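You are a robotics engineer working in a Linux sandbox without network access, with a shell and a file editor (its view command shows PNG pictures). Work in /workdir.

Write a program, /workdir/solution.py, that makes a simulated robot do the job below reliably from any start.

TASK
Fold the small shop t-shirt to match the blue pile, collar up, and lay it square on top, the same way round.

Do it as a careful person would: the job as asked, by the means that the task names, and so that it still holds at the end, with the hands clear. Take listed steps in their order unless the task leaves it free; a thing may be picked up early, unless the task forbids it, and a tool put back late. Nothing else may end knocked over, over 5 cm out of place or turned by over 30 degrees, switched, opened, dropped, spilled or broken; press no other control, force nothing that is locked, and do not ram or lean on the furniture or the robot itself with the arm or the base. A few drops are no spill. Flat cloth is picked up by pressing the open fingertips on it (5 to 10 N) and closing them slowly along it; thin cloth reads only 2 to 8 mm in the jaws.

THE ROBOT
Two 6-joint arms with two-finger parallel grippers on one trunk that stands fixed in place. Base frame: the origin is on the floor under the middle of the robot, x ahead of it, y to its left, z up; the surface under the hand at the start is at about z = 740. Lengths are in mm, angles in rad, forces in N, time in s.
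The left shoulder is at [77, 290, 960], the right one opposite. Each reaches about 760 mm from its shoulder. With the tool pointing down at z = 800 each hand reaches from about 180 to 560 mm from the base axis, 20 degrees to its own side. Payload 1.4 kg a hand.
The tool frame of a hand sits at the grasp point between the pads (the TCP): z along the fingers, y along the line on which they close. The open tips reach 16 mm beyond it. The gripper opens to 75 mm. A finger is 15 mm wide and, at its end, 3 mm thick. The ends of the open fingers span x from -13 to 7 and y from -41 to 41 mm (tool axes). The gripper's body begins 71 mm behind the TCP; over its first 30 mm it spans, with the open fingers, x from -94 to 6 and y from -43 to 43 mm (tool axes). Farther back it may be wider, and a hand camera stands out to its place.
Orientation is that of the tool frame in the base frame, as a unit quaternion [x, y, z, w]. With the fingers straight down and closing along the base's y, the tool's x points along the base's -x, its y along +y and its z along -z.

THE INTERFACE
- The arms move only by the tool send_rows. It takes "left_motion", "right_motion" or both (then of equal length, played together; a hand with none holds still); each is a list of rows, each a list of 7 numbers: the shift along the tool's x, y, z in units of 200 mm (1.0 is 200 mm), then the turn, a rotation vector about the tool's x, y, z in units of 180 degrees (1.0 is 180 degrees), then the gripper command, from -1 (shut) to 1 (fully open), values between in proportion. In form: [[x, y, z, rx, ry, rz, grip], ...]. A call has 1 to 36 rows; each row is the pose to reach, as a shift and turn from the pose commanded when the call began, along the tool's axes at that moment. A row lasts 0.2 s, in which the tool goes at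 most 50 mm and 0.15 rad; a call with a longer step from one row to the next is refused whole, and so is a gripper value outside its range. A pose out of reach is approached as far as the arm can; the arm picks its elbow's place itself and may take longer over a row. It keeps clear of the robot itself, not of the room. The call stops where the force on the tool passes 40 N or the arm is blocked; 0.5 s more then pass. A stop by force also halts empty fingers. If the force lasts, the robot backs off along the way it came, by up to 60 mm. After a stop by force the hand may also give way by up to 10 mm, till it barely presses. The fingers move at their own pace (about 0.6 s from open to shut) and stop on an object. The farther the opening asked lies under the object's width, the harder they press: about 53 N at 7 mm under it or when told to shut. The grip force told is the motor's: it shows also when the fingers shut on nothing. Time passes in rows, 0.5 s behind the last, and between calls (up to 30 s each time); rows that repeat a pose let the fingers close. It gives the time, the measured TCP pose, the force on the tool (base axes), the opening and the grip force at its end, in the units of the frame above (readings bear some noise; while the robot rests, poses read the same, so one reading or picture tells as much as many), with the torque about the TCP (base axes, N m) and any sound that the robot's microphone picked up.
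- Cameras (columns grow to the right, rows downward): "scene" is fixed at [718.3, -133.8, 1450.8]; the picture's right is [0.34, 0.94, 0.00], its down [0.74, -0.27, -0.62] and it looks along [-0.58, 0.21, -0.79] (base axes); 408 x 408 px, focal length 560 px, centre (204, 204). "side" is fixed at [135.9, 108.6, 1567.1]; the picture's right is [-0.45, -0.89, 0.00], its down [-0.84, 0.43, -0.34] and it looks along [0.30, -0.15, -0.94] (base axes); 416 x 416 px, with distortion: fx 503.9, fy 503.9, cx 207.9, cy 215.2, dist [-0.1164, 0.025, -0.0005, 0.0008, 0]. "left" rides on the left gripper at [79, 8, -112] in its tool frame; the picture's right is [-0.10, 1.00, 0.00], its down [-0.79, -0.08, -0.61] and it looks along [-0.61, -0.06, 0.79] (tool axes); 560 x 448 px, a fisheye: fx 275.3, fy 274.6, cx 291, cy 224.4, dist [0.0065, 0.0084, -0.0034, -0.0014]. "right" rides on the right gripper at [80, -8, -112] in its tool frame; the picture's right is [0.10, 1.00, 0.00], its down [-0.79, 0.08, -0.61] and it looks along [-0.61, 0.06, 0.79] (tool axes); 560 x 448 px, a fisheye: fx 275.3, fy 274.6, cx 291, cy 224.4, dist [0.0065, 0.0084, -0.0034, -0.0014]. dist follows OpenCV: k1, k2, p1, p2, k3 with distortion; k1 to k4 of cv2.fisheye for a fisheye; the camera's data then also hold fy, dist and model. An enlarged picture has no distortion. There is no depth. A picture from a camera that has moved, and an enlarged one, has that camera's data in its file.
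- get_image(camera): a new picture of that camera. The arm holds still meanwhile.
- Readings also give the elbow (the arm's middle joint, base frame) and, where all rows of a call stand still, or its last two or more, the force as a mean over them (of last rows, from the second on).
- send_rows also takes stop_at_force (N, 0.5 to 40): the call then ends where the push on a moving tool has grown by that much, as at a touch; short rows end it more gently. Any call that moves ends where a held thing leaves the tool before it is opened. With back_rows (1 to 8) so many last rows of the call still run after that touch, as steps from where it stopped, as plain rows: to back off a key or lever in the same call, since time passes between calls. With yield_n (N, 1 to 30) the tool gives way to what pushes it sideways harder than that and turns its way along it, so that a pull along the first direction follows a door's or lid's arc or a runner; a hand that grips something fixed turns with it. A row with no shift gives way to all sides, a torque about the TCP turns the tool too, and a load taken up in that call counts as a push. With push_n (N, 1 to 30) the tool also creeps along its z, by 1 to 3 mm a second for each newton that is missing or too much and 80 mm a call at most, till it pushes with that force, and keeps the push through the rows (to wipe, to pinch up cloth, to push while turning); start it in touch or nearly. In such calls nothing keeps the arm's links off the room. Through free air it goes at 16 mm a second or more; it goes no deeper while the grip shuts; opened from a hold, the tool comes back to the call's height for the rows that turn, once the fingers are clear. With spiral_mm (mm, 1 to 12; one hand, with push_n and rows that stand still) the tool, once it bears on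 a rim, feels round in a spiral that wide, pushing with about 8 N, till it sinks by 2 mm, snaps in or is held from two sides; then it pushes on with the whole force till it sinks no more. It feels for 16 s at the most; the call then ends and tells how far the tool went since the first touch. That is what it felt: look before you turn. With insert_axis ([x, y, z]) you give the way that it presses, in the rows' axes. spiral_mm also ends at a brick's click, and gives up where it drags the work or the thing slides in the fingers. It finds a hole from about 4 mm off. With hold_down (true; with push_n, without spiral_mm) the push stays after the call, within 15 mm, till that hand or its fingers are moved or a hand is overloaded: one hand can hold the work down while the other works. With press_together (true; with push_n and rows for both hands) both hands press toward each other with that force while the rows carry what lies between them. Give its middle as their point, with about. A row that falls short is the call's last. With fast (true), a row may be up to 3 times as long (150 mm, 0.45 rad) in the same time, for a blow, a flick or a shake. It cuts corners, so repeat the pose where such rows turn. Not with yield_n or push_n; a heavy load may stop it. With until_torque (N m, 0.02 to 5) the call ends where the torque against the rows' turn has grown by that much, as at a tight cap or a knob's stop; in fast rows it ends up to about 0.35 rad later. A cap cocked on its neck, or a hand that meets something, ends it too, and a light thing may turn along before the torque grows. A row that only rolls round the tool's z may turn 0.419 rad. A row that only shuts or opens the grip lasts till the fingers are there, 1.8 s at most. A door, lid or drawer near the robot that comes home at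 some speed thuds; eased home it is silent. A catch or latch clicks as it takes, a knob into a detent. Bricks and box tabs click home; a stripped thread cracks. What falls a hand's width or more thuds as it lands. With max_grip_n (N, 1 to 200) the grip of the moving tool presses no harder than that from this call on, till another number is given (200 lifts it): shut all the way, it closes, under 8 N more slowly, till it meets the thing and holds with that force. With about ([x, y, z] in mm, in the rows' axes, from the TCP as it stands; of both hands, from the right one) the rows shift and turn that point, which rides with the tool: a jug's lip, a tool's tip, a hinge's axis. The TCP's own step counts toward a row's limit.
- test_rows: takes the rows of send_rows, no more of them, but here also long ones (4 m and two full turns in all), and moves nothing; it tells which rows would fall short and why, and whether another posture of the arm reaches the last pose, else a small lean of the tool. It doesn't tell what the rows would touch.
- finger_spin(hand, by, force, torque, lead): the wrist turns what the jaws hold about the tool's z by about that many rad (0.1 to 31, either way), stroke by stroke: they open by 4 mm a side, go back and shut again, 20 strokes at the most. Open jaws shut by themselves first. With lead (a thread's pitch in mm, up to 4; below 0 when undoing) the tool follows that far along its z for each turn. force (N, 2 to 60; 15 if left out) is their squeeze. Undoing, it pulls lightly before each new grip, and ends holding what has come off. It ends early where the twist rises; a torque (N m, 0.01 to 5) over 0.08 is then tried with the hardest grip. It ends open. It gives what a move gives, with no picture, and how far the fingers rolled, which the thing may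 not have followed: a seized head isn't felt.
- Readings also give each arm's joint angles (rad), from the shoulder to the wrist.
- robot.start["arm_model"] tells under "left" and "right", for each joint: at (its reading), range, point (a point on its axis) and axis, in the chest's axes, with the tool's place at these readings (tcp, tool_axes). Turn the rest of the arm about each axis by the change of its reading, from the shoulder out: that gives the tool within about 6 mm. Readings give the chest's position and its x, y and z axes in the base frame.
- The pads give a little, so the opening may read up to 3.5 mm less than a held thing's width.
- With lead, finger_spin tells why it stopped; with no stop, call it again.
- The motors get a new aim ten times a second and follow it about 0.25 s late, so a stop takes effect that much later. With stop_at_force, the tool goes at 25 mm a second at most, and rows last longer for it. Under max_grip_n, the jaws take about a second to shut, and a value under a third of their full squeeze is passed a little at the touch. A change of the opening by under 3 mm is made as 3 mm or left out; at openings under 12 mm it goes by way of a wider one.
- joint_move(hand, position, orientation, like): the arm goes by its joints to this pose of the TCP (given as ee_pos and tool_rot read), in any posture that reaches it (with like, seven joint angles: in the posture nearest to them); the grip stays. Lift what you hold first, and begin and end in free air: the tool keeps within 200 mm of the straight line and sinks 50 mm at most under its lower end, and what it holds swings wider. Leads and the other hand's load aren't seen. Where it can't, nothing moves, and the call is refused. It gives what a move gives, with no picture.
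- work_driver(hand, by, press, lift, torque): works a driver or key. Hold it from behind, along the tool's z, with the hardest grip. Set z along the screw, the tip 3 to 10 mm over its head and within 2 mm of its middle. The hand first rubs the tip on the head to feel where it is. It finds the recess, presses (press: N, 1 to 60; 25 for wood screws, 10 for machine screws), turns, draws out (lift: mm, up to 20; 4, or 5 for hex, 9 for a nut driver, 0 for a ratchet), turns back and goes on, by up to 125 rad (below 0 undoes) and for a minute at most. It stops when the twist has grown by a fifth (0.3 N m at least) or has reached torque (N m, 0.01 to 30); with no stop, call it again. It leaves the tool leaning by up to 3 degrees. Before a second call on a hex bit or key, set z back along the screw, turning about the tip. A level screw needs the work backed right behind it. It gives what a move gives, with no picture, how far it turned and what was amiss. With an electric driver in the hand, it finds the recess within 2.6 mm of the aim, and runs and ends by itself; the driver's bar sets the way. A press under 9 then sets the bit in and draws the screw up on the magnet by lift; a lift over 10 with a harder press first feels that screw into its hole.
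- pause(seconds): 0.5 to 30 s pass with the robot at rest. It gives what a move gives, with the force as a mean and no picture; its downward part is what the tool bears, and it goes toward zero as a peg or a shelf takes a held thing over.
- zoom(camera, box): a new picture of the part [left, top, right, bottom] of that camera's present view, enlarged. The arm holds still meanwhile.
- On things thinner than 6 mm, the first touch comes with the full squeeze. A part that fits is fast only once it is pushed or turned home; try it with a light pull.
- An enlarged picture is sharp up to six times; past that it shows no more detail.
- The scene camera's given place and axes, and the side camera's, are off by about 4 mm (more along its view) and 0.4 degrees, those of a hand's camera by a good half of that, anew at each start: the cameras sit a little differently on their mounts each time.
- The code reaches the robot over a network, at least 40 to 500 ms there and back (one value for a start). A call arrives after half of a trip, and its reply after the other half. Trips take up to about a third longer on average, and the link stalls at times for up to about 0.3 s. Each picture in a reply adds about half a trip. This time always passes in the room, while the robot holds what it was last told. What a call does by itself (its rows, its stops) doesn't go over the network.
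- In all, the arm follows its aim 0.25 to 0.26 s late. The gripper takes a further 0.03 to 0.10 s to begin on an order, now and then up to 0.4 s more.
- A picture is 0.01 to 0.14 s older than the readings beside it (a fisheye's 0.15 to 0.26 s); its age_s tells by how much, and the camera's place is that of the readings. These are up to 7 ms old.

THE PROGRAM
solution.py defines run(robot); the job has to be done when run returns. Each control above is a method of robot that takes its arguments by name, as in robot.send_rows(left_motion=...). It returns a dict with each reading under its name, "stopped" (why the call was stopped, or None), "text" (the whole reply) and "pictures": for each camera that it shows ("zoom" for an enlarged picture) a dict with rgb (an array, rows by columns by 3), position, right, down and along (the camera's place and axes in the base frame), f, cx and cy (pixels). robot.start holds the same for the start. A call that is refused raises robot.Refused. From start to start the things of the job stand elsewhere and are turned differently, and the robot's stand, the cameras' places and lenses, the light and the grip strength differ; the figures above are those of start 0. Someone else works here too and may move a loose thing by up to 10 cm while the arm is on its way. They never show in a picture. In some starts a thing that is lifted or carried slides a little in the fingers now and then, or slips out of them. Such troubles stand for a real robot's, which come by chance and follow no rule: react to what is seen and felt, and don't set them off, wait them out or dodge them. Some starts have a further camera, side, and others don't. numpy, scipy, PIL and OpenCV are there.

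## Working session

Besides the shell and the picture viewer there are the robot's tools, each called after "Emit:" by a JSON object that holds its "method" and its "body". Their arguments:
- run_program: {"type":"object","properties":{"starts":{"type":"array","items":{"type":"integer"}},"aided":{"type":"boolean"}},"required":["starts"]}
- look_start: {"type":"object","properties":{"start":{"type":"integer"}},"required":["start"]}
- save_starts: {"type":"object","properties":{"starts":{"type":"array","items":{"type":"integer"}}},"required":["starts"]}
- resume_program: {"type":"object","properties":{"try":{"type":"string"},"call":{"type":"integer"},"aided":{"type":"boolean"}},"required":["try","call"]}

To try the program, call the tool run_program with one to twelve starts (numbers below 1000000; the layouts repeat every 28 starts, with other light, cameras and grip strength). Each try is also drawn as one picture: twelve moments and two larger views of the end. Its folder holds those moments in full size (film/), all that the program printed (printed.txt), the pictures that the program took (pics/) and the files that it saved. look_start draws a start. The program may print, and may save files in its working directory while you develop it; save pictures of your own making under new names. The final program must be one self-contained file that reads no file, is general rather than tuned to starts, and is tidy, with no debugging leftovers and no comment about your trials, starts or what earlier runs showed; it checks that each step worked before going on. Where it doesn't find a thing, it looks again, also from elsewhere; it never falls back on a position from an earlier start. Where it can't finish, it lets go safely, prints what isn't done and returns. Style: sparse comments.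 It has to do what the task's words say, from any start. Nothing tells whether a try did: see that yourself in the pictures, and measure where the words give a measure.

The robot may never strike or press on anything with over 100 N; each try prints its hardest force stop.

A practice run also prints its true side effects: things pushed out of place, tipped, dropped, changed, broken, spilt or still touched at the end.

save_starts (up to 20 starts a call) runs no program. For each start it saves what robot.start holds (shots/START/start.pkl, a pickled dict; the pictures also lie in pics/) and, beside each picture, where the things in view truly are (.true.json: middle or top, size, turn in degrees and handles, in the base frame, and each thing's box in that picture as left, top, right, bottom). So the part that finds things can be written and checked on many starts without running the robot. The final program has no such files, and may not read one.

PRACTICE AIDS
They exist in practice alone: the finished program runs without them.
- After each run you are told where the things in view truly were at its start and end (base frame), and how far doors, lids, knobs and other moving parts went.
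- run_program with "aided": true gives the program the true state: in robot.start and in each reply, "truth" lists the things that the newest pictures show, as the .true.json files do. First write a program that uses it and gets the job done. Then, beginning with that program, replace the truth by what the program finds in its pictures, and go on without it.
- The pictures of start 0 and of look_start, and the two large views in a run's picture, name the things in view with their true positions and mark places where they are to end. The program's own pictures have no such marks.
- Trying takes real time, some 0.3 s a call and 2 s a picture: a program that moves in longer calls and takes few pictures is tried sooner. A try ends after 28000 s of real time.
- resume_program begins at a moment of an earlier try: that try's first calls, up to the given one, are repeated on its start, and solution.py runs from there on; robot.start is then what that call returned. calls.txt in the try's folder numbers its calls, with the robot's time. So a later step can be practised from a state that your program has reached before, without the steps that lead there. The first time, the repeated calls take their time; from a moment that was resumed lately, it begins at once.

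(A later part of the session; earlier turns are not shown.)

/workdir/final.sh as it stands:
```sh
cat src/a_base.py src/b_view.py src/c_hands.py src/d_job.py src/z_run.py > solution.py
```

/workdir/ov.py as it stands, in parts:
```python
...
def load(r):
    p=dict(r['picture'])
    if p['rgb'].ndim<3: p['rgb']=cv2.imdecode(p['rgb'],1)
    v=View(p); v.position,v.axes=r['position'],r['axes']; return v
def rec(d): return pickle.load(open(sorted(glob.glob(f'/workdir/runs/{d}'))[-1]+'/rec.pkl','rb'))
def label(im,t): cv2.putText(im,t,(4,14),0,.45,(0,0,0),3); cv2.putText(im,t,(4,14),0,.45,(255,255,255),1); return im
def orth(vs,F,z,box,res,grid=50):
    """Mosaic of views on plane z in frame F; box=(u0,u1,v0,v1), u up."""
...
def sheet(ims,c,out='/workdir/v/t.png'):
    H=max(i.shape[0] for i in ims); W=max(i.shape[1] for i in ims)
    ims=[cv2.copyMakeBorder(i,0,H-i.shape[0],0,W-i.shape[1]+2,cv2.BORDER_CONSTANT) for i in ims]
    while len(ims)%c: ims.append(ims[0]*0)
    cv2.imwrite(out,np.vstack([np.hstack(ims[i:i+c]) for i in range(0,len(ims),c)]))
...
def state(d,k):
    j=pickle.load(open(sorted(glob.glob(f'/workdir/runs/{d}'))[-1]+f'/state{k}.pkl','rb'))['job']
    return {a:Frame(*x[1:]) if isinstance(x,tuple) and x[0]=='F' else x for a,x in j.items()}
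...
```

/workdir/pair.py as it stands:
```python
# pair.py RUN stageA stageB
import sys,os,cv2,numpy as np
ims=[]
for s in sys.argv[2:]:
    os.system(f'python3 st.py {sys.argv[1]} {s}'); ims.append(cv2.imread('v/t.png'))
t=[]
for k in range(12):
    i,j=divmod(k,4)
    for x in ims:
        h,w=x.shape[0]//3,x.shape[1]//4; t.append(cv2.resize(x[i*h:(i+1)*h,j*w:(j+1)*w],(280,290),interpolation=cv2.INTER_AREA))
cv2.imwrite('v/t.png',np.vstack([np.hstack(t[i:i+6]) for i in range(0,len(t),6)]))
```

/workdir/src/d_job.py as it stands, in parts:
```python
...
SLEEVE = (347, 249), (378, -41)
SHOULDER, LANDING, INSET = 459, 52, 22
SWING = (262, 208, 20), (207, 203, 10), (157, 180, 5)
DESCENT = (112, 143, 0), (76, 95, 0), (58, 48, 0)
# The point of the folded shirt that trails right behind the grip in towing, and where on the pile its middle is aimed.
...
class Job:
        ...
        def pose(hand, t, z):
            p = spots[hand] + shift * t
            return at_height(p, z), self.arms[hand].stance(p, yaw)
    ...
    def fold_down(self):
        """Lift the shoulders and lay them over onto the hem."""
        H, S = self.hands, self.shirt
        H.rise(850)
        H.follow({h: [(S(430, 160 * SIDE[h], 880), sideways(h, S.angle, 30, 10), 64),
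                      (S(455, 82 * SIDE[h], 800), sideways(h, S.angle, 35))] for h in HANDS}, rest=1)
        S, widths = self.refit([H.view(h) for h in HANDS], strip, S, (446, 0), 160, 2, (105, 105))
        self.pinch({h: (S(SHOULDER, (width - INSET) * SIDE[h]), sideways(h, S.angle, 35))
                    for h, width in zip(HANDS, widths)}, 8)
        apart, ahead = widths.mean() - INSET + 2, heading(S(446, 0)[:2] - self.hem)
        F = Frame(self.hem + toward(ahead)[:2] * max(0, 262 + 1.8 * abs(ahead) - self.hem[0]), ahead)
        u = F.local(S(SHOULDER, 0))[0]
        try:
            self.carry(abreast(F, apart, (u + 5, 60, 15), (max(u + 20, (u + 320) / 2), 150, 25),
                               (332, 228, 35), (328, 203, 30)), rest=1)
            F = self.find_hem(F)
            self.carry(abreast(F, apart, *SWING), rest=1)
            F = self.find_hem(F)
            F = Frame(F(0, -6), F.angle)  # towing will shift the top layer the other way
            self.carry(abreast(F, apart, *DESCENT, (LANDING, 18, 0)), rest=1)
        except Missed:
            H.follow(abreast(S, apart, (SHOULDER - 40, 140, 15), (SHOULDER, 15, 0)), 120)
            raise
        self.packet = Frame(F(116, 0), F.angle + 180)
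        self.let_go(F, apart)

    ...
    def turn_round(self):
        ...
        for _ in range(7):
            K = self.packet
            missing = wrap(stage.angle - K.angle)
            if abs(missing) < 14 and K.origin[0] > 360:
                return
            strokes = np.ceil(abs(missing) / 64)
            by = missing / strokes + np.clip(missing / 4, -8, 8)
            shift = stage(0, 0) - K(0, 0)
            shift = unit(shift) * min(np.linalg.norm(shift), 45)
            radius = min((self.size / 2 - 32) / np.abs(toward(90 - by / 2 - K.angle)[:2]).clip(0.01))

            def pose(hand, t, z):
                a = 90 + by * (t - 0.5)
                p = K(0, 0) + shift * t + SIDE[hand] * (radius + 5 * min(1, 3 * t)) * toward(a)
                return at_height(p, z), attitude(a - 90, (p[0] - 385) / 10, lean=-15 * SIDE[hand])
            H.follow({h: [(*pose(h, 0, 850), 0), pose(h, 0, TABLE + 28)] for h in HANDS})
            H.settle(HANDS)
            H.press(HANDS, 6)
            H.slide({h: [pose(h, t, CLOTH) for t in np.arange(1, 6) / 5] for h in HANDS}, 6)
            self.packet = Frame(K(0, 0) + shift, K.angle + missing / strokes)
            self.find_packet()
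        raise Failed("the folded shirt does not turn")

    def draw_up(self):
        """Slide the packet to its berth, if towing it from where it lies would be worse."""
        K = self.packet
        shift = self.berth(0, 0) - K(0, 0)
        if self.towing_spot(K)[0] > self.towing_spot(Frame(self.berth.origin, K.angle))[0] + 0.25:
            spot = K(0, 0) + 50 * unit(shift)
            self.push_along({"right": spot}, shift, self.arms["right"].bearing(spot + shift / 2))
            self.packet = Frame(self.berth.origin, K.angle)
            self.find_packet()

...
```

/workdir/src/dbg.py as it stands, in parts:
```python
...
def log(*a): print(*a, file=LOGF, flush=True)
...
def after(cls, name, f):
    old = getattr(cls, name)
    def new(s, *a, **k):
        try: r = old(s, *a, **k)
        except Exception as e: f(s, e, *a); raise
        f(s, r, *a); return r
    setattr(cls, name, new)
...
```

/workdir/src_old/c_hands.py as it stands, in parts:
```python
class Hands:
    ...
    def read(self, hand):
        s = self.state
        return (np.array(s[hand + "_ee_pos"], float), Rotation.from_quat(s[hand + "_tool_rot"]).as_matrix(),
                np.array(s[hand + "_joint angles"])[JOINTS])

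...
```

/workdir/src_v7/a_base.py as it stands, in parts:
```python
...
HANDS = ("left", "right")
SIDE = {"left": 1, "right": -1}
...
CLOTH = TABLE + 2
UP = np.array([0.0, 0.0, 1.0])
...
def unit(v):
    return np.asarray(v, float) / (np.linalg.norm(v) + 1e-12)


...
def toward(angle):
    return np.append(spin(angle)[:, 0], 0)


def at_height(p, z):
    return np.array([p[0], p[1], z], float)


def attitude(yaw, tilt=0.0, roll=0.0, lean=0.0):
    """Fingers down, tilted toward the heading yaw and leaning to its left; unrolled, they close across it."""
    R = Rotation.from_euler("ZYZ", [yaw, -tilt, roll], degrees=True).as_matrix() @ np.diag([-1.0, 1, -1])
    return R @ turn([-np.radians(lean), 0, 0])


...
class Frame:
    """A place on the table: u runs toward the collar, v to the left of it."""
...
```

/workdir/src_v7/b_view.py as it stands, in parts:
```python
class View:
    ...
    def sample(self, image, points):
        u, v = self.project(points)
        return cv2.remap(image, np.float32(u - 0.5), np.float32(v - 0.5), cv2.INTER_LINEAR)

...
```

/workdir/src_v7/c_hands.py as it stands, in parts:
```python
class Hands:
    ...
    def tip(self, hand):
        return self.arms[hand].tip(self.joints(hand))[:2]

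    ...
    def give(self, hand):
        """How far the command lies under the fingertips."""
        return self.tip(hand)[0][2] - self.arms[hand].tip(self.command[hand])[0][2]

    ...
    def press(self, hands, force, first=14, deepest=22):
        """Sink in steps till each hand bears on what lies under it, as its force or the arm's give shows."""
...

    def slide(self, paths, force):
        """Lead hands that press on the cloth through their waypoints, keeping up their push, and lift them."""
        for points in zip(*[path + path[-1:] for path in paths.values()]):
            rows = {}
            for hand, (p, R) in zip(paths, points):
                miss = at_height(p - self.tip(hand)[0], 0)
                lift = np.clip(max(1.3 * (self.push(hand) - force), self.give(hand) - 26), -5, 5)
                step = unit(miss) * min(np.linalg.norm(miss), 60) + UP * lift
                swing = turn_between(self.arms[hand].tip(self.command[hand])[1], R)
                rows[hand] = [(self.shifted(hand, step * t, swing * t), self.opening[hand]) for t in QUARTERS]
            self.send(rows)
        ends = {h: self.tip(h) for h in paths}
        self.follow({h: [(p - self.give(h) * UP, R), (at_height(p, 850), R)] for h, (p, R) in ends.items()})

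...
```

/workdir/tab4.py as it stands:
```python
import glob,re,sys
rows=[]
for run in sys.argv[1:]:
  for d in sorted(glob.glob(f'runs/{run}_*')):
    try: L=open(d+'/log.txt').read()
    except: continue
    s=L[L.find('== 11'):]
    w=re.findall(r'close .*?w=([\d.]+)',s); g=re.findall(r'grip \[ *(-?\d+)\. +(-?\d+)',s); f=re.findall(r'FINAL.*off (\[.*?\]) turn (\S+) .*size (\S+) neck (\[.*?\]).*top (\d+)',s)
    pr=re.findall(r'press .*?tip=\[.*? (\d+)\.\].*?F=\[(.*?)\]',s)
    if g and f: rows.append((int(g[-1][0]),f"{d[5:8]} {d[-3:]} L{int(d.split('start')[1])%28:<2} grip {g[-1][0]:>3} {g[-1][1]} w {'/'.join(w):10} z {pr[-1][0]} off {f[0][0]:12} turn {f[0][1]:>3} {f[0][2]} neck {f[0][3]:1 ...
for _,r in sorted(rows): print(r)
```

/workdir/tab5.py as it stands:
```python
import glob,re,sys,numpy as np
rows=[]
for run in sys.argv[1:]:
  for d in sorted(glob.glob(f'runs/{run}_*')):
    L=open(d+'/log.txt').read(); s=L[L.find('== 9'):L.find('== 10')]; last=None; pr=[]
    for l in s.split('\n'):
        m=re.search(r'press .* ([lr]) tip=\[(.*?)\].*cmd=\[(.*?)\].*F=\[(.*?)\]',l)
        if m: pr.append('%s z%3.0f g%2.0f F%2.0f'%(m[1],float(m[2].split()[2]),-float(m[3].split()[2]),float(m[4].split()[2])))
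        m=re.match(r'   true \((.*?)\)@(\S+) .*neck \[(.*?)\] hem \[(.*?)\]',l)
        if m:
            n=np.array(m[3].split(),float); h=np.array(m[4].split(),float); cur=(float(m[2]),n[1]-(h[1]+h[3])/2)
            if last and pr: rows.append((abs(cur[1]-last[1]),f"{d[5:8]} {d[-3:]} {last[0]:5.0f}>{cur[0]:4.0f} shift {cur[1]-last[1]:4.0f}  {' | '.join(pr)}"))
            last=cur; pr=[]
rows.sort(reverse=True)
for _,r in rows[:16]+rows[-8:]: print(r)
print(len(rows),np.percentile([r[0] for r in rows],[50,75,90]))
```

View /workdir/v/t.png

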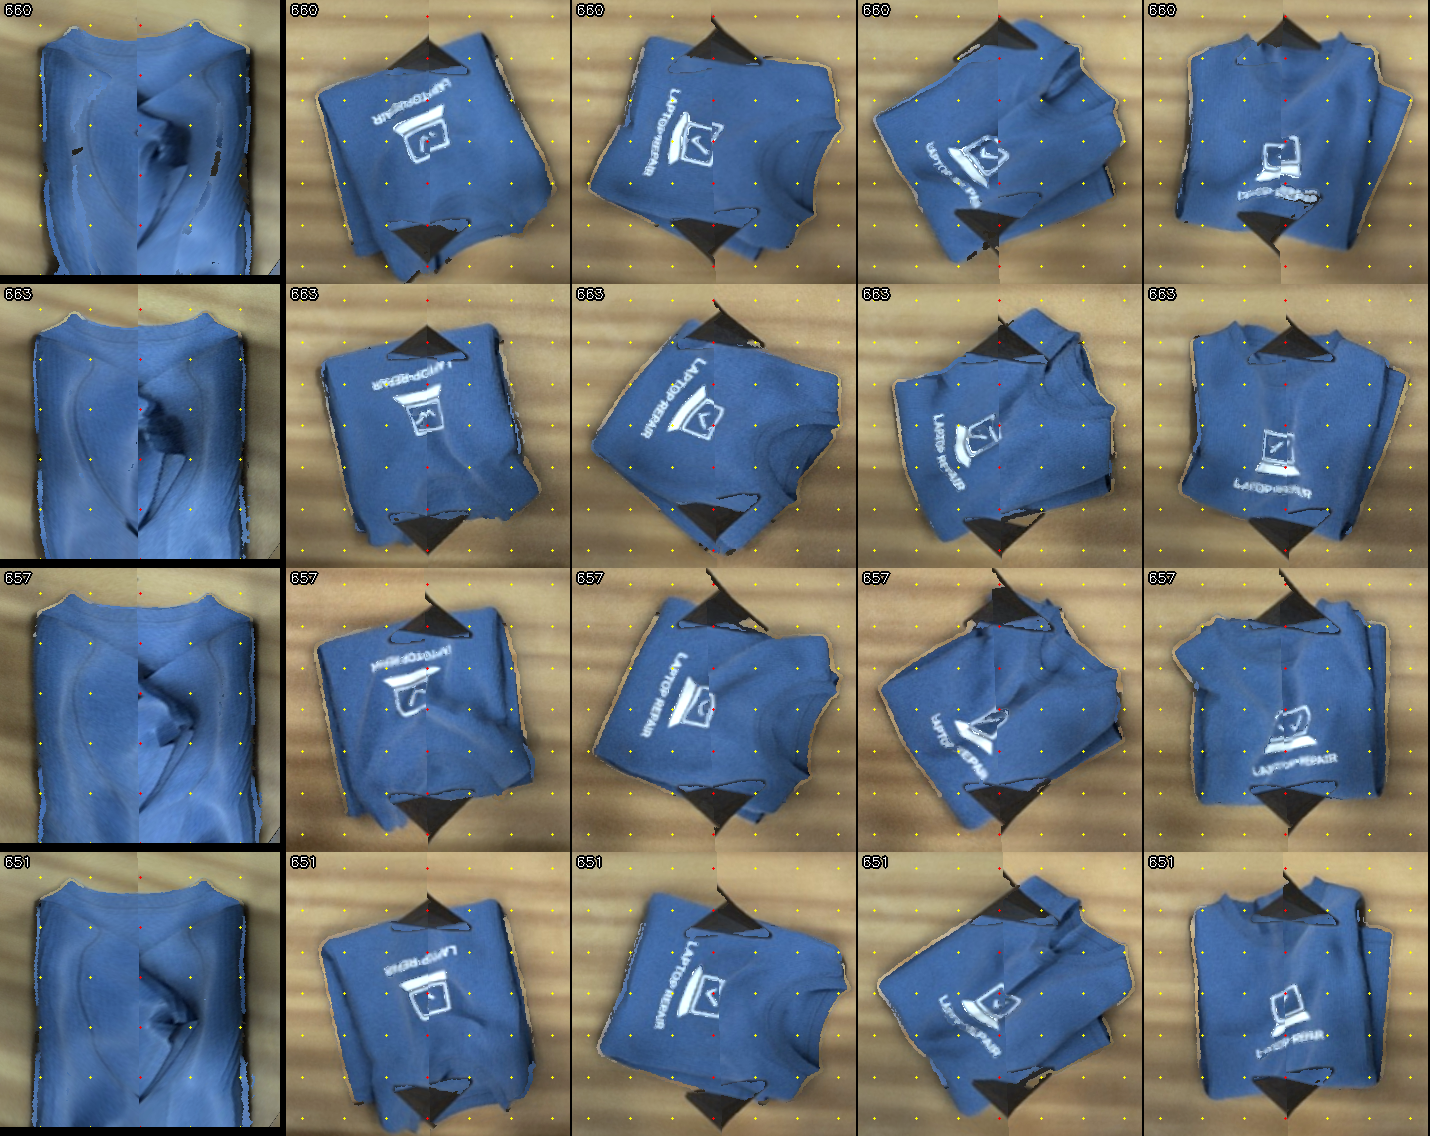

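```bash
cd /workdir && python3 - <<'E'
s=open('src/d_job.py').read()
def rep(a,b):
    global s
    assert s.count(a)==1,a
    s=s.replace(a,b)
rep("""SWING = (262, 208, 20), (207, 203, 10), (157, 180, 5)
DESCENT = (112, 143, 0), (76, 95, 0), (58, 48, 0)""","""SWING = (262, 208, 20), (210, 202, 10), (163, 176, 5)
DESCENT = (120, 138, 0), (86, 92, 0), (69, 47, 0)""")
rep("459, 52, 22","459, 63, 22")
rep("""            radius = min((self.size / 2 - 32) / np.abs(toward(90 - by / 2 - K.angle)[:2]).clip(0.01))
""","")
rep("""                p = K(0, 0) + shift * t + SIDE[hand] * (radius + 5 * min(1, 3 * t)) * toward(a)
                return at_height(p, z), attitude(a - 90, (p[0] - 385) / 10, lean=-15 * SIDE[hand])""",
"""                p = K(-15, 0) + shift * t + SIDE[hand] * (62 + 4 * min(1, 3 * t)) * toward(a)
                return at_height(p, z), attitude(a - 90, (p[0] - 385) / 10, lean=-20 * SIDE[hand])""")
rep("spot = K(0, 0) + 50 * unit(shift)","spot = K(0, 0) + 25 * unit(shift)")
open('src/d_job.py','w').write(s)
E
python3 build.py f1; sed -n '40,$p' dry.py; timeout 500 sh dryall.sh
```

```text
J=G['Job']; Frame=G['Frame']; log=G['log']
import json
th=json.load(open(f'/workdir/shots/{sys.argv[1]}/pics/000_scene.true.json'))['things']
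L=pickle.load(open('/workdir/layouts.pkl','rb'))[int(sys.argv[1])%28]
def survey(s):
    s.shirt=Frame(L['hem'],L['A']); s.pile=Frame(L['pile'],L['P']); s.halves=dict.fromkeys(G['HANDS'],G['Shirt'].TYPICAL); s.nearest=s.shirt.place(s.outline())[:,0].min()-20
J.survey=survey
_lg=J.let_go
def lg(s,*a): s.hands.robot.r.free=True; _lg(s,*a); s.hands.robot.r.free=False
J.let_go=lg
J.find_shirt=lambda s:s.look(s.shirt(250,0))
J.confirm=lambda s,h,sh,a:(s.halves.update({h:sh}),s.find_shirt())
J.check_pile=lambda s:s.pile_views()
def fp(s): s.look(s.packet(0,0)); s.size=np.array([230,212.])
J.find_packet=fp
J.refit=lambda s,v,o,F,sp,w,r=0,size=():(F,np.array(size,float))
def fpile(s):
    for side in (110,180,-90): s.alone("right", s.lookout("right", s.pile(0, 0), side, 930))
J.find_pile=fpile
class V:
    picture=dict(rgb=np.zeros((2,2,3),np.uint8)); position=axes=0
G['Hands'].view=lambda *a:V()
G['Edges'].__init__=lambda *a,**k:None; G['Edges'].reach=lambda *a:100
G['Spy'].note=lambda s,o:s.truth.update(shirt=dict(corners=[[0,0,0],[1,0,0],[1,1,0],[0,1,0]],neck=[0,0,0],own_corners=[[0,0,0]]*4,centre=[0,0,0],top_z=0),pile1=dict(centre=[0,0],yaw=0))
G['after'](J,'stack',lambda s,r:log('  TOW',G['fr'](s.packet),np.round(s.towing_spot(s.packet),1),np.round([F.angle for F in s.tow(s.packet,np.array([s.towing_spot(s.packet)[1],-68]))[0][::2]])))
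try: G['run'](R())
finally: print(open('log.txt').read())
12 9   >> 112 ['NEAR 35', 'NEAR 35']
```

```bash
cd /workdir && sed -i 's/lean=-20 \* SIDE\[hand\]/lean=-22 * SIDE[hand]/' src/d_job.py && python3 build.py f1 && grep -c "lean=-22" solution.py
```

```text
1
```

Emit:
{"method": "run_program", "body": {"starts": [651,663,669,671,652,647,648,657,659,660,645,656], "aided": true}}

```text
start 651: the program ran to its end; ended at 490 s after 283 calls; force stops 0; side effects: none; picture: runs/075_start651/film.png
truly, at the start (base frame, mm): small shop t-shirt middle [520.0, 143.0, 742.0], its own corners (two of the hem, then the upper outer ends) [[287.0, -73.0, 742.0], [238.0, 289.0, 743.0], [608.0, 433.0, 743.0], [683.0, -111.0, 743.0]], the middle of its top edge [742.0, 174.0, 742.0], 100% lying open
truly, at the end (base frame, mm): small shop t-shirt middle [553.0, -395.0, 794.0], its own corners (two of the hem, then the upper outer ends) [[647.0, -340.0, 791.0], [659.0, -443.0, 789.0], [606.0, -422.0, 790.0], [582.0, -421.0, 799.0]], the middle of its top edge [664.0, -360.0, 783.0], 28% lying open; folded blue t-shirt middle [554.0, -400.0, 771.0], turned -82.0 degrees; folded blue t-shirt middle [565.0, -389.0, 750.0], turned -85.0 degrees

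start 663: the program ran to its end; ended at 489 s after 278 calls; force stops 0; side effects: none; picture: runs/075_start663/film.png
truly, at the start (base frame, mm): small shop t-shirt middle [547.0, 82.0, 742.0], its own corners (two of the hem, then the upper outer ends) [[301.0, -119.0, 742.0], [275.0, 245.0, 743.0], [653.0, 365.0, 743.0], [694.0, -183.0, 743.0]], the middle of its top edge [770.0, 98.0, 742.0], 100% lying open
truly, at the end (base frame, mm): small shop t-shirt middle [537.0, -440.0, 794.0], its own corners (two of the hem, then the upper outer ends) [[661.0, -428.0, 791.0], [607.0, -532.0, 792.0], [533.0, -523.0, 792.0], [602.0, -336.0, 796.0]], the middle of its top edge [636.0, -477.0, 790.0], 28% lying open; folded blue t-shirt middle [534.0, -435.0, 771.0], turned -108.0 degrees; folded blue t-shirt middle [544.0, -434.0, 750.0], turned -110.0 degrees

start 669: the program ran to its end; ended at 410 s after 287 calls; force stops 0; side effects: none; picture: runs/075_start669/film.png
truly, at the start (base frame, mm): small shop t-shirt middle [501.0, 48.0, 742.0], its own corners (two of the hem, then the upper outer ends) [[286.0, -185.0, 742.0], [208.0, 171.0, 743.0], [567.0, 343.0, 743.0], [683.0, -193.0, 743.0]], the middle of its top edge [720.0, 96.0, 742.0], 100% lying open
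truly, at the end (base frame, mm): small shop t-shirt middle [485.0, -422.0, 795.0], its own corners (two of the hem, then the upper outer ends) [[591.0, -443.0, 792.0], [559.0, -493.0, 790.0], [513.0, -464.0, 790.0], [487.0, -478.0, 799.0]], the middle of its top edge [597.0, -456.0, 785.0], 26% lying open; folded blue t-shirt middle [496.0, -419.0, 771.0], turned -118.0 degrees; folded blue t-shirt middle [506.0, -416.0, 750.0], turned -121.0 degrees

start 671: the program ran to its end; ended at 447 s after 295 calls; force stops 0; side effects: none; picture: runs/075_start671/film.png
truly, at the start (base frame, mm): small shop t-shirt middle [554.0, 101.0, 742.0], its own corners (two of the hem, then the upper outer ends) [[314.0, -107.0, 742.0], [277.0, 256.0, 743.0], [652.0, 387.0, 743.0], [708.0, -159.0, 743.0]], the middle of its top edge [777.0, 124.0, 742.0], 100% lying open
truly, at the end (base frame, mm): small shop t-shirt middle [509.0, -424.0, 795.0], its own corners (two of the hem, then the upper outer ends) [[626.0, -426.0, 796.0], [575.0, -501.0, 788.0], [490.0, -545.0, 790.0], [566.0, -395.0, 792.0]], the middle of its top edge [624.0, -434.0, 795.0], 28% lying open; folded blue t-shirt middle [510.0, -421.0, 771.0], turned -115.0 degrees; folded blue t-shirt middle [520.0, -416.0, 750.0], turned -118.0 degrees

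start 652: the program ran to its end; ended at 362 s after 241 calls; force stops 0; side effects: none; picture: runs/075_start652/film.png
truly, at the start (base frame, mm): small shop t-shirt middle [479.0, -76.0, 742.0], its own corners (two of the hem, then the upper outer ends) [[306.0, -341.0, 742.0], [171.0, -3.0, 743.0], [495.0, 226.0, 743.0], [699.0, -283.0, 743.0]], the middle of its top edge [687.0, 8.0, 742.0], 100% lying open; folded blue t-shirt middle [442.0, -534.0, 771.0], turned -88.0 degrees; folded blue t-shirt middle [451.0, -528.0, 750.0], turned -90.0 degrees
truly, at the end (base frame, mm): small shop t-shirt middle [436.0, -546.0, 795.0], its own corners (two of the hem, then the upper outer ends) [[551.0, -488.0, 793.0], [526.0, -570.0, 799.0], [464.0, -641.0, 784.0], [442.0, -541.0, 806.0]], the middle of its top edge [542.0, -547.0, 787.0], 27% lying open; folded blue t-shirt middle [442.0, -534.0, 771.0], turned -88.0 degrees; folded blue t-shirt middle [451.0, -528.0, 750.0], turned -90.0 degrees; red pack middle [413.0, 720.0, 751.0], turned 0.0 degrees; laptop charger middle [298.0, 815.0, 753.0], turned -90.0 degrees; blue mouse middle [383.0, 815.0, 754.0], turned -90.0 degrees

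start 647: the program ran to its end; ended at 583 s after 299 calls; force stops 0; side effects: none; picture: runs/075_start647/film.png
truly, at the start (base frame, mm): small shop t-shirt middle [555.0, 155.0, 742.0], its own corners (two of the hem, then the upper outer ends) [[289.0, -19.0, 742.0], [302.0, 346.0, 743.0], [691.0, 425.0, 743.0], [673.0, -124.0, 743.0]], the middle of its top edge [779.0, 147.0, 742.0], 100% lying open
truly, at the end (base frame, mm): small shop t-shirt middle [459.0, -374.0, 792.0], its own corners (two of the hem, then the upper outer ends) [[574.0, -382.0, 791.0], [515.0, -505.0, 792.0], [463.0, -439.0, 786.0], [515.0, -320.0, 792.0]], the middle of its top edge [576.0, -378.0, 795.0], 29% lying open; folded blue t-shirt middle [461.0, -401.0, 771.0], turned -114.0 degrees; folded blue t-shirt middle [472.0, -394.0, 750.0], turned -117.0 degrees

start 648: the program ran to its end; ended at 533 s after 296 calls; force stops 0; side effects: none; picture: runs/075_start648/film.png
truly, at the start (base frame, mm): small shop t-shirt middle [535.0, -62.0, 742.0], its own corners (two of the hem, then the upper outer ends) [[272.0, -239.0, 742.0], [279.0, 125.0, 743.0], [667.0, 210.0, 743.0], [657.0, -339.0, 743.0]], the middle of its top edge [759.0, -66.0, 742.0], 100% lying open
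truly, at the end (base frame, mm): small shop t-shirt middle [465.0, -545.0, 793.0], its own corners (two of the hem, then the upper outer ends) [[574.0, -530.0, 800.0], [546.0, -616.0, 791.0], [467.0, -659.0, 798.0], [502.0, -570.0, 787.0]], the middle of its top edge [583.0, -534.0, 802.0], 29% lying open; folded blue t-shirt middle [469.0, -550.0, 771.0], turned -103.0 degrees; folded blue t-shirt middle [479.0, -552.0, 750.0], turned -106.0 degrees; red pack middle [463.0, 770.0, 751.0], turned 0.0 degrees

start 657: the program ran to its end; ended at 424 s after 245 calls; force stops 0; side effects: none; picture: runs/075_start657/film.png
truly, at the start (base frame, mm): small shop t-shirt middle [500.0, -27.0, 742.0], its own corners (two of the hem, then the upper outer ends) [[272.0, -248.0, 742.0], [215.0, 112.0, 743.0], [582.0, 265.0, 743.0], [669.0, -278.0, 743.0]], the middle of its top edge [721.0, 9.0, 742.0], 100% lying open; folded blue t-shirt middle [482.0, -499.0, 771.0], turned -88.0 degrees
truly, at the end (base frame, mm): small shop t-shirt middle [474.0, -486.0, 793.0], its own corners (two of the hem, then the upper outer ends) [[577.0, -440.0, 796.0], [566.0, -525.0, 788.0], [532.0, -455.0, 788.0], [507.0, -499.0, 794.0]], the middle of its top edge [584.0, -475.0, 787.0], 28% lying open; folded blue t-shirt middle [482.0, -499.0, 771.0], turned -88.0 degrees; folded blue t-shirt middle [491.0, -493.0, 750.0], turned -90.0 degrees; red pack middle [463.0, 770.0, 751.0], turned 0.0 degrees

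start 659: the program ran to its end; ended at 497 s after 303 calls; force stops 0; side effects: none; picture: runs/075_start659/film.png
truly, at the start (base frame, mm): small shop t-shirt middle [480.0, 123.0, 742.0], its own corners (two of the hem, then the upper outer ends) [[205.0, -36.0, 742.0], [237.0, 328.0, 743.0], [630.0, 386.0, 743.0], [583.0, -161.0, 743.0]], the middle of its top edge [703.0, 104.0, 742.0], 100% lying open; folded blue t-shirt middle [416.0, -400.0, 771.0], turned -114.0 degrees; folded blue t-shirt middle [426.0, -396.0, 750.0], turned -116.0 degrees
truly, at the end (base frame, mm): small shop t-shirt middle [418.0, -400.0, 794.0], its own corners (two of the hem, then the upper outer ends) [[525.0, -410.0, 791.0], [473.0, -483.0, 787.0], [484.0, -394.0, 790.0], [441.0, -447.0, 793.0]], the middle of its top edge [530.0, -426.0, 787.0], 27% lying open; folded blue t-shirt middle [416.0, -400.0, 771.0], turned -114.0 degrees; folded blue t-shirt middle [426.0, -396.0, 750.0], turned -116.0 degrees

start 660: the program ran to its end; ended at 390 s after 256 calls; force stops 0; side effects: none; picture: runs/075_start660/film.png
truly, at the start (base frame, mm): small shop t-shirt middle [537.0, 105.0, 742.0], its own corners (two of the hem, then the upper outer ends) [[312.0, -119.0, 742.0], [250.0, 241.0, 743.0], [616.0, 396.0, 743.0], [708.0, -145.0, 743.0]], the middle of its top edge [758.0, 142.0, 742.0], 100% lying open; folded blue t-shirt middle [440.0, -367.0, 771.0], turned -98.0 degrees; folded blue t-shirt middle [449.0, -371.0, 750.0], turned -101.0 degrees
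truly, at the end (base frame, mm): small shop t-shirt middle [428.0, -376.0, 793.0], its own corners (two of the hem, then the upper outer ends) [[545.0, -313.0, 794.0], [519.0, -418.0, 783.0], [477.0, -372.0, 788.0], [463.0, -394.0, 796.0]], the middle of its top edge [535.0, -386.0, 787.0], 27% lying open; folded blue t-shirt middle [440.0, -372.0, 771.0], turned -97.0 degrees; folded blue t-shirt middle [449.0, -372.0, 750.0], turned -101.0 degrees

start 645: the program ran to its end; ended at 414 s after 265 calls; force stops 0; side effects: none; picture: runs/075_start645/film.png
truly, at the start (base frame, mm): small shop t-shirt middle [505.0, -23.0, 742.0], its own corners (two of the hem, then the upper outer ends) [[236.0, -192.0, 742.0], [255.0, 172.0, 743.0], [646.0, 244.0, 743.0], [617.0, -304.0, 743.0]], the middle of its top edge [729.0, -35.0, 742.0], 100% lying open; folded blue t-shirt middle [424.0, -450.0, 771.0], turned -70.0 degrees; folded blue t-shirt middle [433.0, -438.0, 750.0], turned -73.0 degrees
truly, at the end (base frame, mm): small shop t-shirt middle [418.0, -448.0, 794.0], its own corners (two of the hem, then the upper outer ends) [[504.0, -383.0, 793.0], [520.0, -459.0, 788.0], [452.0, -416.0, 790.0], [433.0, -475.0, 800.0]], the middle of its top edge [525.0, -419.0, 784.0], 29% lying open; folded blue t-shirt middle [424.0, -450.0, 771.0], turned -70.0 degrees; folded blue t-shirt middle [433.0, -438.0, 750.0], turned -73.0 degrees; red pack middle [463.0, 770.0, 751.0], turned 0.0 degrees

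start 656: the program ran to its end; ended at 462 s after 287 calls; force stops 0; side effects: none; picture: runs/075_start656/film.png
truly, at the start (base frame, mm): small shop t-shirt middle [506.0, 65.0, 742.0], its own corners (two of the hem, then the upper outer ends) [[248.0, -120.0, 742.0], [245.0, 245.0, 743.0], [631.0, 341.0, 743.0], [635.0, -208.0, 743.0]], the middle of its top edge [730.0, 67.0, 742.0], 100% lying open; folded blue t-shirt middle [414.0, -452.0, 771.0], turned -88.0 degrees; folded blue t-shirt middle [422.0, -447.0, 750.0], turned -91.0 degrees
truly, at the end (base frame, mm): small shop t-shirt middle [409.0, -454.0, 795.0], its own corners (two of the hem, then the upper outer ends) [[518.0, -418.0, 789.0], [498.0, -497.0, 787.0], [461.0, -468.0, 791.0], [443.0, -471.0, 793.0]], the middle of its top edge [519.0, -433.0, 790.0], 27% lying open; folded blue t-shirt middle [414.0, -452.0, 771.0], turned -88.0 degrees; folded blue t-shirt middle [422.0, -447.0, 750.0], turned -91.0 degrees
```

```bash
cd /workdir; python3 tab4.py 075; grep -h -E 'MISSED|FAILED' runs/075_*/log.txt | sort | uniq -c; for d in runs/075_*; do echo ${d##*t} $(grep -h '^   true' $d/log.txt | sed 's/.*@//; s/size.*neck//; s/hem.*//') | tr -s ' '; done; python3 tab5.py 075 | sed -n '1,8p;$p'; python3 pair.py 075 packet turned
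```

```text
075 645 L1  grip -20 -61 w 6.7        z 752 off [-8.  2.]    turn  -3 209x222 neck [114.  -2.]  top 817
075 659 L15 grip -15 -71 w 5.6        z 750 off [-2.  8.]    turn   5 204x207 neck [118.   4.]  top 826
075 652 L8  grip -12 -61 w 9.5        z 756 off [-2. -3.]    turn  -0 218x194 neck [101. -13.]  top 825
075 656 L12 grip -10 -64 w 6.5        z 747 off [-8.  5.]    turn   3 210x212 neck [114.   4.]  top 823
075 657 L13 grip  -9 -59 w 6.8        z 753 off [-6. 11.]    turn   0 217x207 neck [109.   9.]  top 818
075 647 L3  grip  -5 -54 w 7.8        z 754 off [-7. 21.]    turn  10 217x186 neck [110.  29.]  top 824
075 648 L4  grip  -4 -58 w 8.6        z 757 off [-8. 17.]    turn   9 214x208 neck [118.   7.]  top 822
075 651 L7  grip  -1 -69 w 6.2        z 755 off [ 6. 11.]    turn   6 225x187 neck [109.   3.]  top 821
075 671 L27 grip  -0 -65 w 8.6        z 754 off [9. 5.]      turn   3 214x199 neck [101.  26.]  top 828
075 660 L16 grip   2 -65 w 7.7        z 757 off [-8. -4.]    turn   8 212x214 neck [104. -13.]  top 821
075 669 L25 grip   2 -60 w 6.9        z 748 off [-7. -5.]    turn   6 207x201 neck [115.   7.]  top 829
075 663 L19 grip   4 -71 w 8.5        z 756 off [13. -1.]    turn  -3 213x212 neck [97. -3.]    top 826
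645 -176.7 [120. 1.] 136.4 [119. 1.] 78.2 [122. 4.] 33.9 [119. -13.] 16.8 [119. -12.]
647 -177.7 [111. 27.] -133.8 [103. 37.] -79.8 [105. 34.] -43.4 [98. 41.] -31.4 [97. 42.] -15.9 [101. 46.]
648 -176.1 [121. 4.] -127.7 [116. 10.] -72.2 [124. 11.] -37.0 [120. 19.] -24.4 [117. 19.] -21.5 [119. 21.]
651 -167.9 [83. 3.] -120.3 [88. 13.] -66.9 [95. 26.] -39.2 [87. 28.] -0.8 [85. 30.]
652 -151.5 [113. 5.] -100.7 [112. 6.] -56.1 [108. 5.] -7.9 [104. 6.]
656 -177.3 [121. 5.] -126.0 [118. 12.] -66.6 [124. 14.] -36.5 [120. 17.] 1.6 [116. 14.]
657 -170.3 [111. 1.] -122.2 [116. -1.] -63.5 [117. 18.] 2.9 [120. 4.]
659 178.6 [117. 8.] -134.1 [116. 20.] -81.0 [123. 20.] -43.5 [122. 26.] -31.7 [121. 24.] -24.9 [117. 8.]
660 -166.4 [105. -14.] -116.1 [101. -10.] -69.0 [108. -7.] -22.9 [103. -0.]
663 -170.3 [115. 2.] -125.3 [112. 1.] -76.4 [117. 4.] -34.0 [109. 20.] -28.7 [111. 17.]
669 -164.1 [75. -0.] -124.3 [118. 11.] -83.6 [123. 12.] -34.3 [121. 14.] -30.2 [121. 14.]
671 -175.3 [111. 29.] -140.5 [94. 39.] -84.8 [98. 35.] -45.9 [94. 40.] -31.3 [94. 42.] -30.3 [98. 47.]
075 659   179>-134 shift   20  l z749 g24 F 7 | r z746 g14 F 7
075 663   -76> -34 shift   14  l z749 g25 F 4 | r z752 g15 F 6
075 656  -177>-126 shift   14  l z747 g25 F 6 | r z742 g16 F 7
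075 648  -176>-128 shift   14  l z753 g24 F 6 | r z750 g14 F 7
075 657  -170>-122 shift   14  l z748 g23 F 4 | r z747 g17 F 8
075 651  -120> -67 shift   14  l z742 g23 F 5 | r z751 g17 F 6
075 645    78>  34 shift  -12  l z748 g17 F 6 | r z746 g25 F 6
075 651  -168>-120 shift   10  l z746 g21 F 6 | r z750 g14 F 6
49 [ 3.5  7.5 13.5]
```

View /workdir/v/t.png

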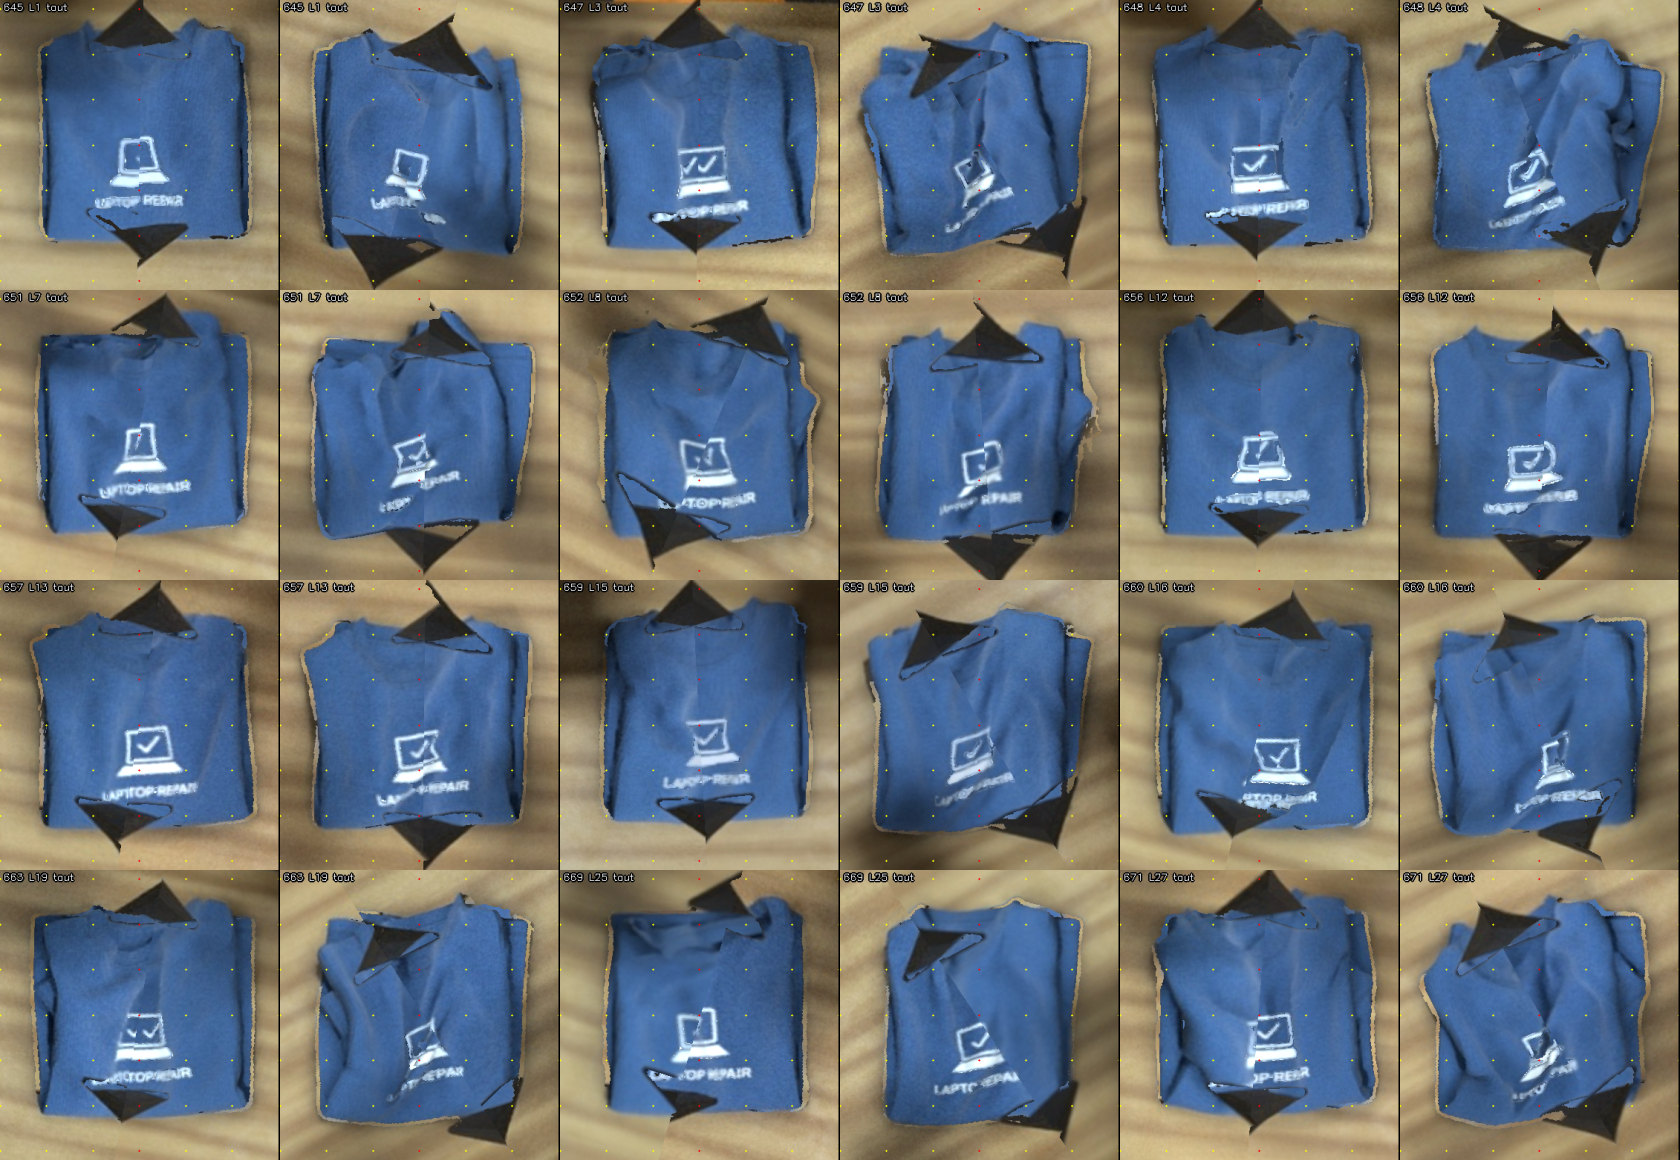

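```bash
cd /workdir && sed -n '160,163p' runs/074_start663/calls.txt | cut -c1-200; grep -E '^-- (6|7|8|9) ' runs/074_start663/log.txt runs/074_start660/log.txt runs/073_start647/log.txt | cut -c1-70; for d in runs/075_*; do echo ${d##*t} $(sed -n '/== 7/,/-- 7/p' $d/log.txt | grep -E 'refit' | sed 's/.*-> //') | tr -d '.' | tr -s ' '; done
```

```text
160 282.5 s get_image
161 289.2 s send_rows
162 290.4 s send_rows
163 291.6 s send_rows
runs/074_start663/log.txt:-- 6 call 123 t=208/786 pics 40 shirt (60,-7
runs/074_start663/log.txt:-- 7 call 149 t=262/1105 pics 50 shirt (60,-
runs/074_start663/log.txt:-- 8 call 155 t=277/1119 pics 53 shirt (60,-
runs/074_start663/log.txt:-- 9 call 216 t=381/1695 pics 69 shirt (60,-
runs/074_start660/log.txt:-- 6 call 119 t=176/664 pics 40 shirt (48,-7
runs/074_start660/log.txt:-- 7 call 145 t=213/944 pics 50 shirt (48,-7
runs/074_start660/log.txt:-- 8 call 151 t=228/957 pics 53 shirt (48,-7
runs/074_start660/log.txt:-- 9 call 212 t=317/1412 pics 69 shirt (48,-
runs/073_start647/log.txt:-- 6 call 123 t=226/812 pics 40 shirt (72,15
runs/073_start647/log.txt:-- 7 call 148 t=282/1302 pics 50 shirt (72,1
runs/073_start647/log.txt:-- 8 call 154 t=299/1324 pics 53 shirt (72,1
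runs/073_start647/log.txt:-- 9 call 214 t=412/2190 pics 69 shirt (72,1
645 [0 2] -10 [102 97] [25 1] 15 [112 111] [0 0] 04 [107 107]
647 [-3 -1] -03 [98 91] [ 7 -9] -06 [111 116] [-0 -0] 04 [108 108]
648 [ 1 -2] 04 [ 97 100] [ 6 -5] -04 [107 110] [-1 1] -02 [105 104]
651 [0 2] 00 [92 98] [ 30 -11] 07 [109 115] [-0 -1] -06 [109 109]
652 [1 2] 11 [94 99] [ 27 -21] 35 [ 95 108] [-1 -7] -05 [ 97 101]
656 [1 0] 07 [100 98] [16 -3] -20 [105 106] [-1 -3] 04 [101 103]
657 [ 1 -2] 05 [104 106] [23 -4] -11 [108 110] [0 1] 00 [105 105]
659 [-1 1] 02 [98 96] [16 2] -02 [107 106] [-1 3] 00 [104 103]
660 [0 2] 10 [89 98] [34 1] 07 [121 121] [-1 -8] -07 [106 110]
663 [-3 -1] 09 [ 99 102] [21 -5] -02 [117 120] [-3 -3] 15 [113 115]
669 [-4 -5] -11 [96 92] [ 33 -16] 16 [ 98 108] [ 1 -4] -04 [100 102]
671 [ 1 -2] 07 [102 95] [32 -9] -47 [107 111] [-1 -4] -03 [104 106]
```

```bash
cd /workdir && python3 - <<'E'
from ov import *
R=rec('074_start648'); t=R[-1]['truth']
print({k:v for k,v in t['shirt'].items() if k!='box'}); print({k:v for k,v in t['pile1'].items() if k!='box'})
ims=[]
for d in ('074_start648','074_start656'):
    R=rec(d); p=R[-1]['truth']['pile1']; F=Frame(p['centre'],p['yaw']+90)
    def persp(v,target,f,W=320,H=270):
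        z=unit(target-v.position); x=unit(np.cross(z,UP)); y=np.cross(z,x)
        a,b=np.meshgrid(np.arange(W)-W/2,np.arange(H)-H/2); P=target+(a[...,None]*x+b[...,None]*y)*f
        im=v.sample(v.picture['rgb'],P); g=np.median(v.picture['rgb'][v.blue>0],0)
        return np.uint8(np.clip(im*(np.array([65,100,150])/g),0,255))[:,:,::-1].copy()
    for tag in ('10','12'):
        rs=[r for r in R if r['tag']==tag][-3:]
        ims+=[label(persp(load(r),F(0,0,785),1.05),d[-3:]+' '+tag) for r in rs[::2]]
        ims.append(orth([load(rs[0]),load(rs[2])],F,778 if tag=='10' else 797,(-150,150,-160,160),1.1))
sheet(ims,6)
E
```

```text
{'name': 'small shop t-shirt', 'centre': [461.0, -563.0, 796.0], 'corners': [[353.0, -635.0, 787.0], [547.0, -678.0, 779.0], [592.0, -484.0, 801.0], [375.0, -445.0, 798.0]], 'top_z': 828.0, 'own_corners': [[562.0, -546.0, 790.0], [528.0, -621.0, 795.0], [513.0, -536.0, 790.0], [490.0, -621.0, 806.0]], 'lies_open': 0.27, 'neck': [583.0, -582.0, 783.0]}
{'name': 'folded blue t-shirt', 'centre': [469.0, -550.0, 771.0], 'size': [215.0, 244.0, 21.0], 'yaw': -103.0, 'tilt': 0, 'foot_top_z': [761.0, 781.0]}
```

View /workdir/v/t.png

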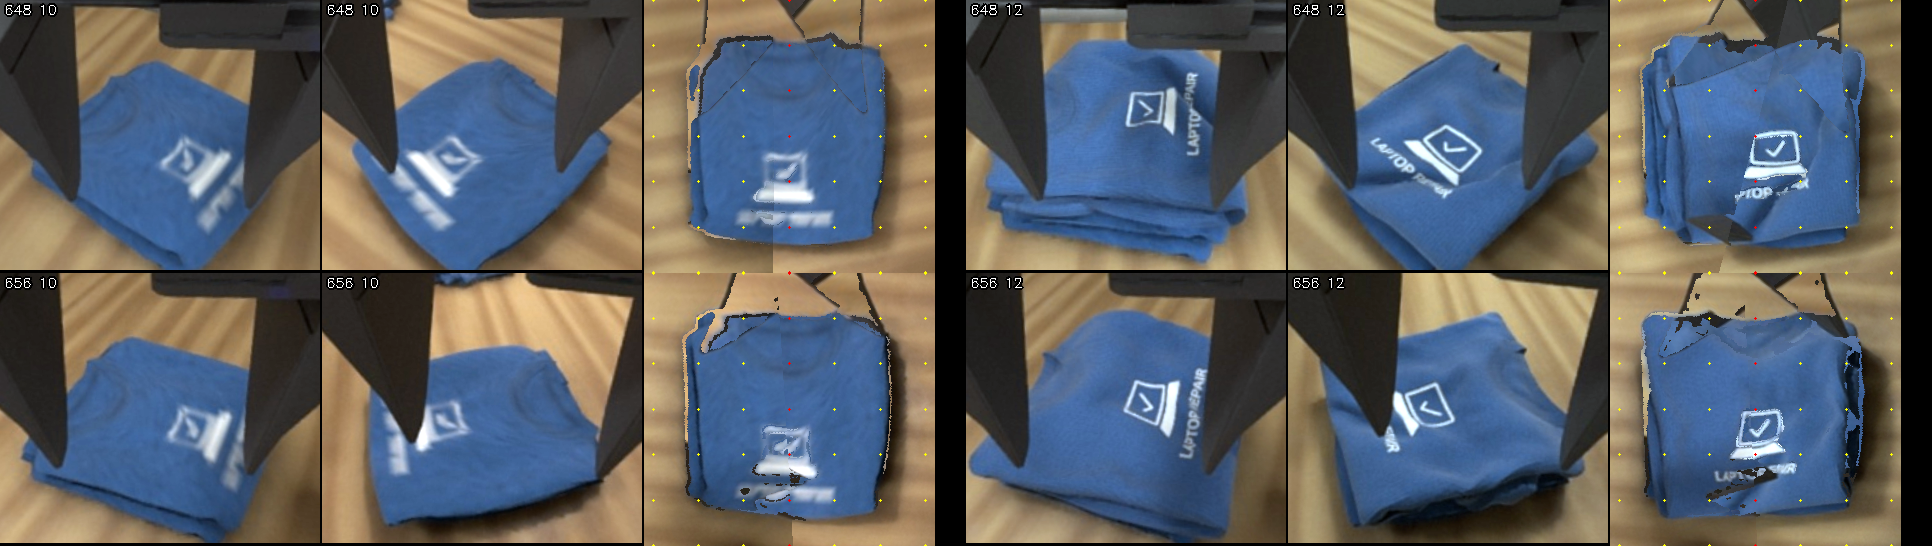

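```bash
cd /workdir && python3 - <<'E'
s=open('src/d_job.py').read()
def rep(a,b):
    global s
    assert s.count(a)==1,a
    s=s.replace(a,b)
rep("""SWING = (262, 208, 20), (210, 202, 10), (163, 176, 5)
DESCENT = (120, 138, 0), (86, 92, 0), (69, 47, 0)""","""SWING = (285, 188, 22), (228, 192, 12), (172, 174, 5)
DESCENT = (126, 140, 0), (88, 95, 0), (67, 48, 0)""")
rep("(332, 228, 35), (328, 203, 30))","(332, 228, 35), (335, 178, 30))")
rep("459, 63, 22","459, 60, 22")
rep("""            shift = unit(shift) * min(np.linalg.norm(shift), 45)
""","""            shift = unit(shift) * min(np.linalg.norm(shift), 45)
            radius = min((self.size / 2 - 34) / np.abs(toward(90 - by / 2 - K.angle)[:2]).clip(0.01))
""")
rep("""                p = K(-15, 0) + shift * t + SIDE[hand] * (62 + 4 * min(1, 3 * t)) * toward(a)
                return at_height(p, z), attitude(a - 90, (p[0] - 385) / 10, lean=-22 * SIDE[hand])""",
"""                p = K(0, 0) + shift * t + SIDE[hand] * (radius + 5 * min(1, 3 * t)) * toward(a)
                return at_height(p, z), attitude(a - 90, (p[0] - 385) / 10, lean=-15 * SIDE[hand])""")
rep("""            H.press(HANDS, 6)
            H.slide({h: [pose(h, t, CLOTH) for t in np.arange(1, 6) / 5] for h in HANDS}, 6)""",
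"""            H.press(HANDS, 10, deepest=27)
            H.slide({h: [pose(h, t, CLOTH) for t in np.arange(1, 6) / 5] for h in HANDS}, 10, 31)""")
open('src/d_job.py','w').write(s)
s=open('src/c_hands.py').read() if 'def slide' in open('src/c_hands.py').read() else None
rep("def slide(self, paths, force):","def slide(self, paths, force, deepest=26):")
rep("self.give(hand) - 26)","self.give(hand) - deepest)")
open('src/c_hands.py','w').write(s)
d=open('src/dbg.py').read()
d+='''after(Hands, "send", lambda H, r, rows: TAG[0] == "9" and max(H.give(h) for h in rows) > 14 and len(rows) == 2 and log("    st", *[f"{h[0]} {H.tip(h)[0].round().astype(int)} g{H.give(h):.0f} F{np.array(H.state[h+'_contact_force']).round().astype(int)}" for h in HANDS]))
'''
open('src/dbg.py','w').write(d)
E
python3 build.py f1; python3 dry.py 3 | grep -E 'FAILED|Error|>>|TOW'
```

```text
  TOW (554,-45)@336.0 [0.2 5. ] [-24. -23. -23. -23. -22. -22. -22. -23. -23. -23. -24.]
```

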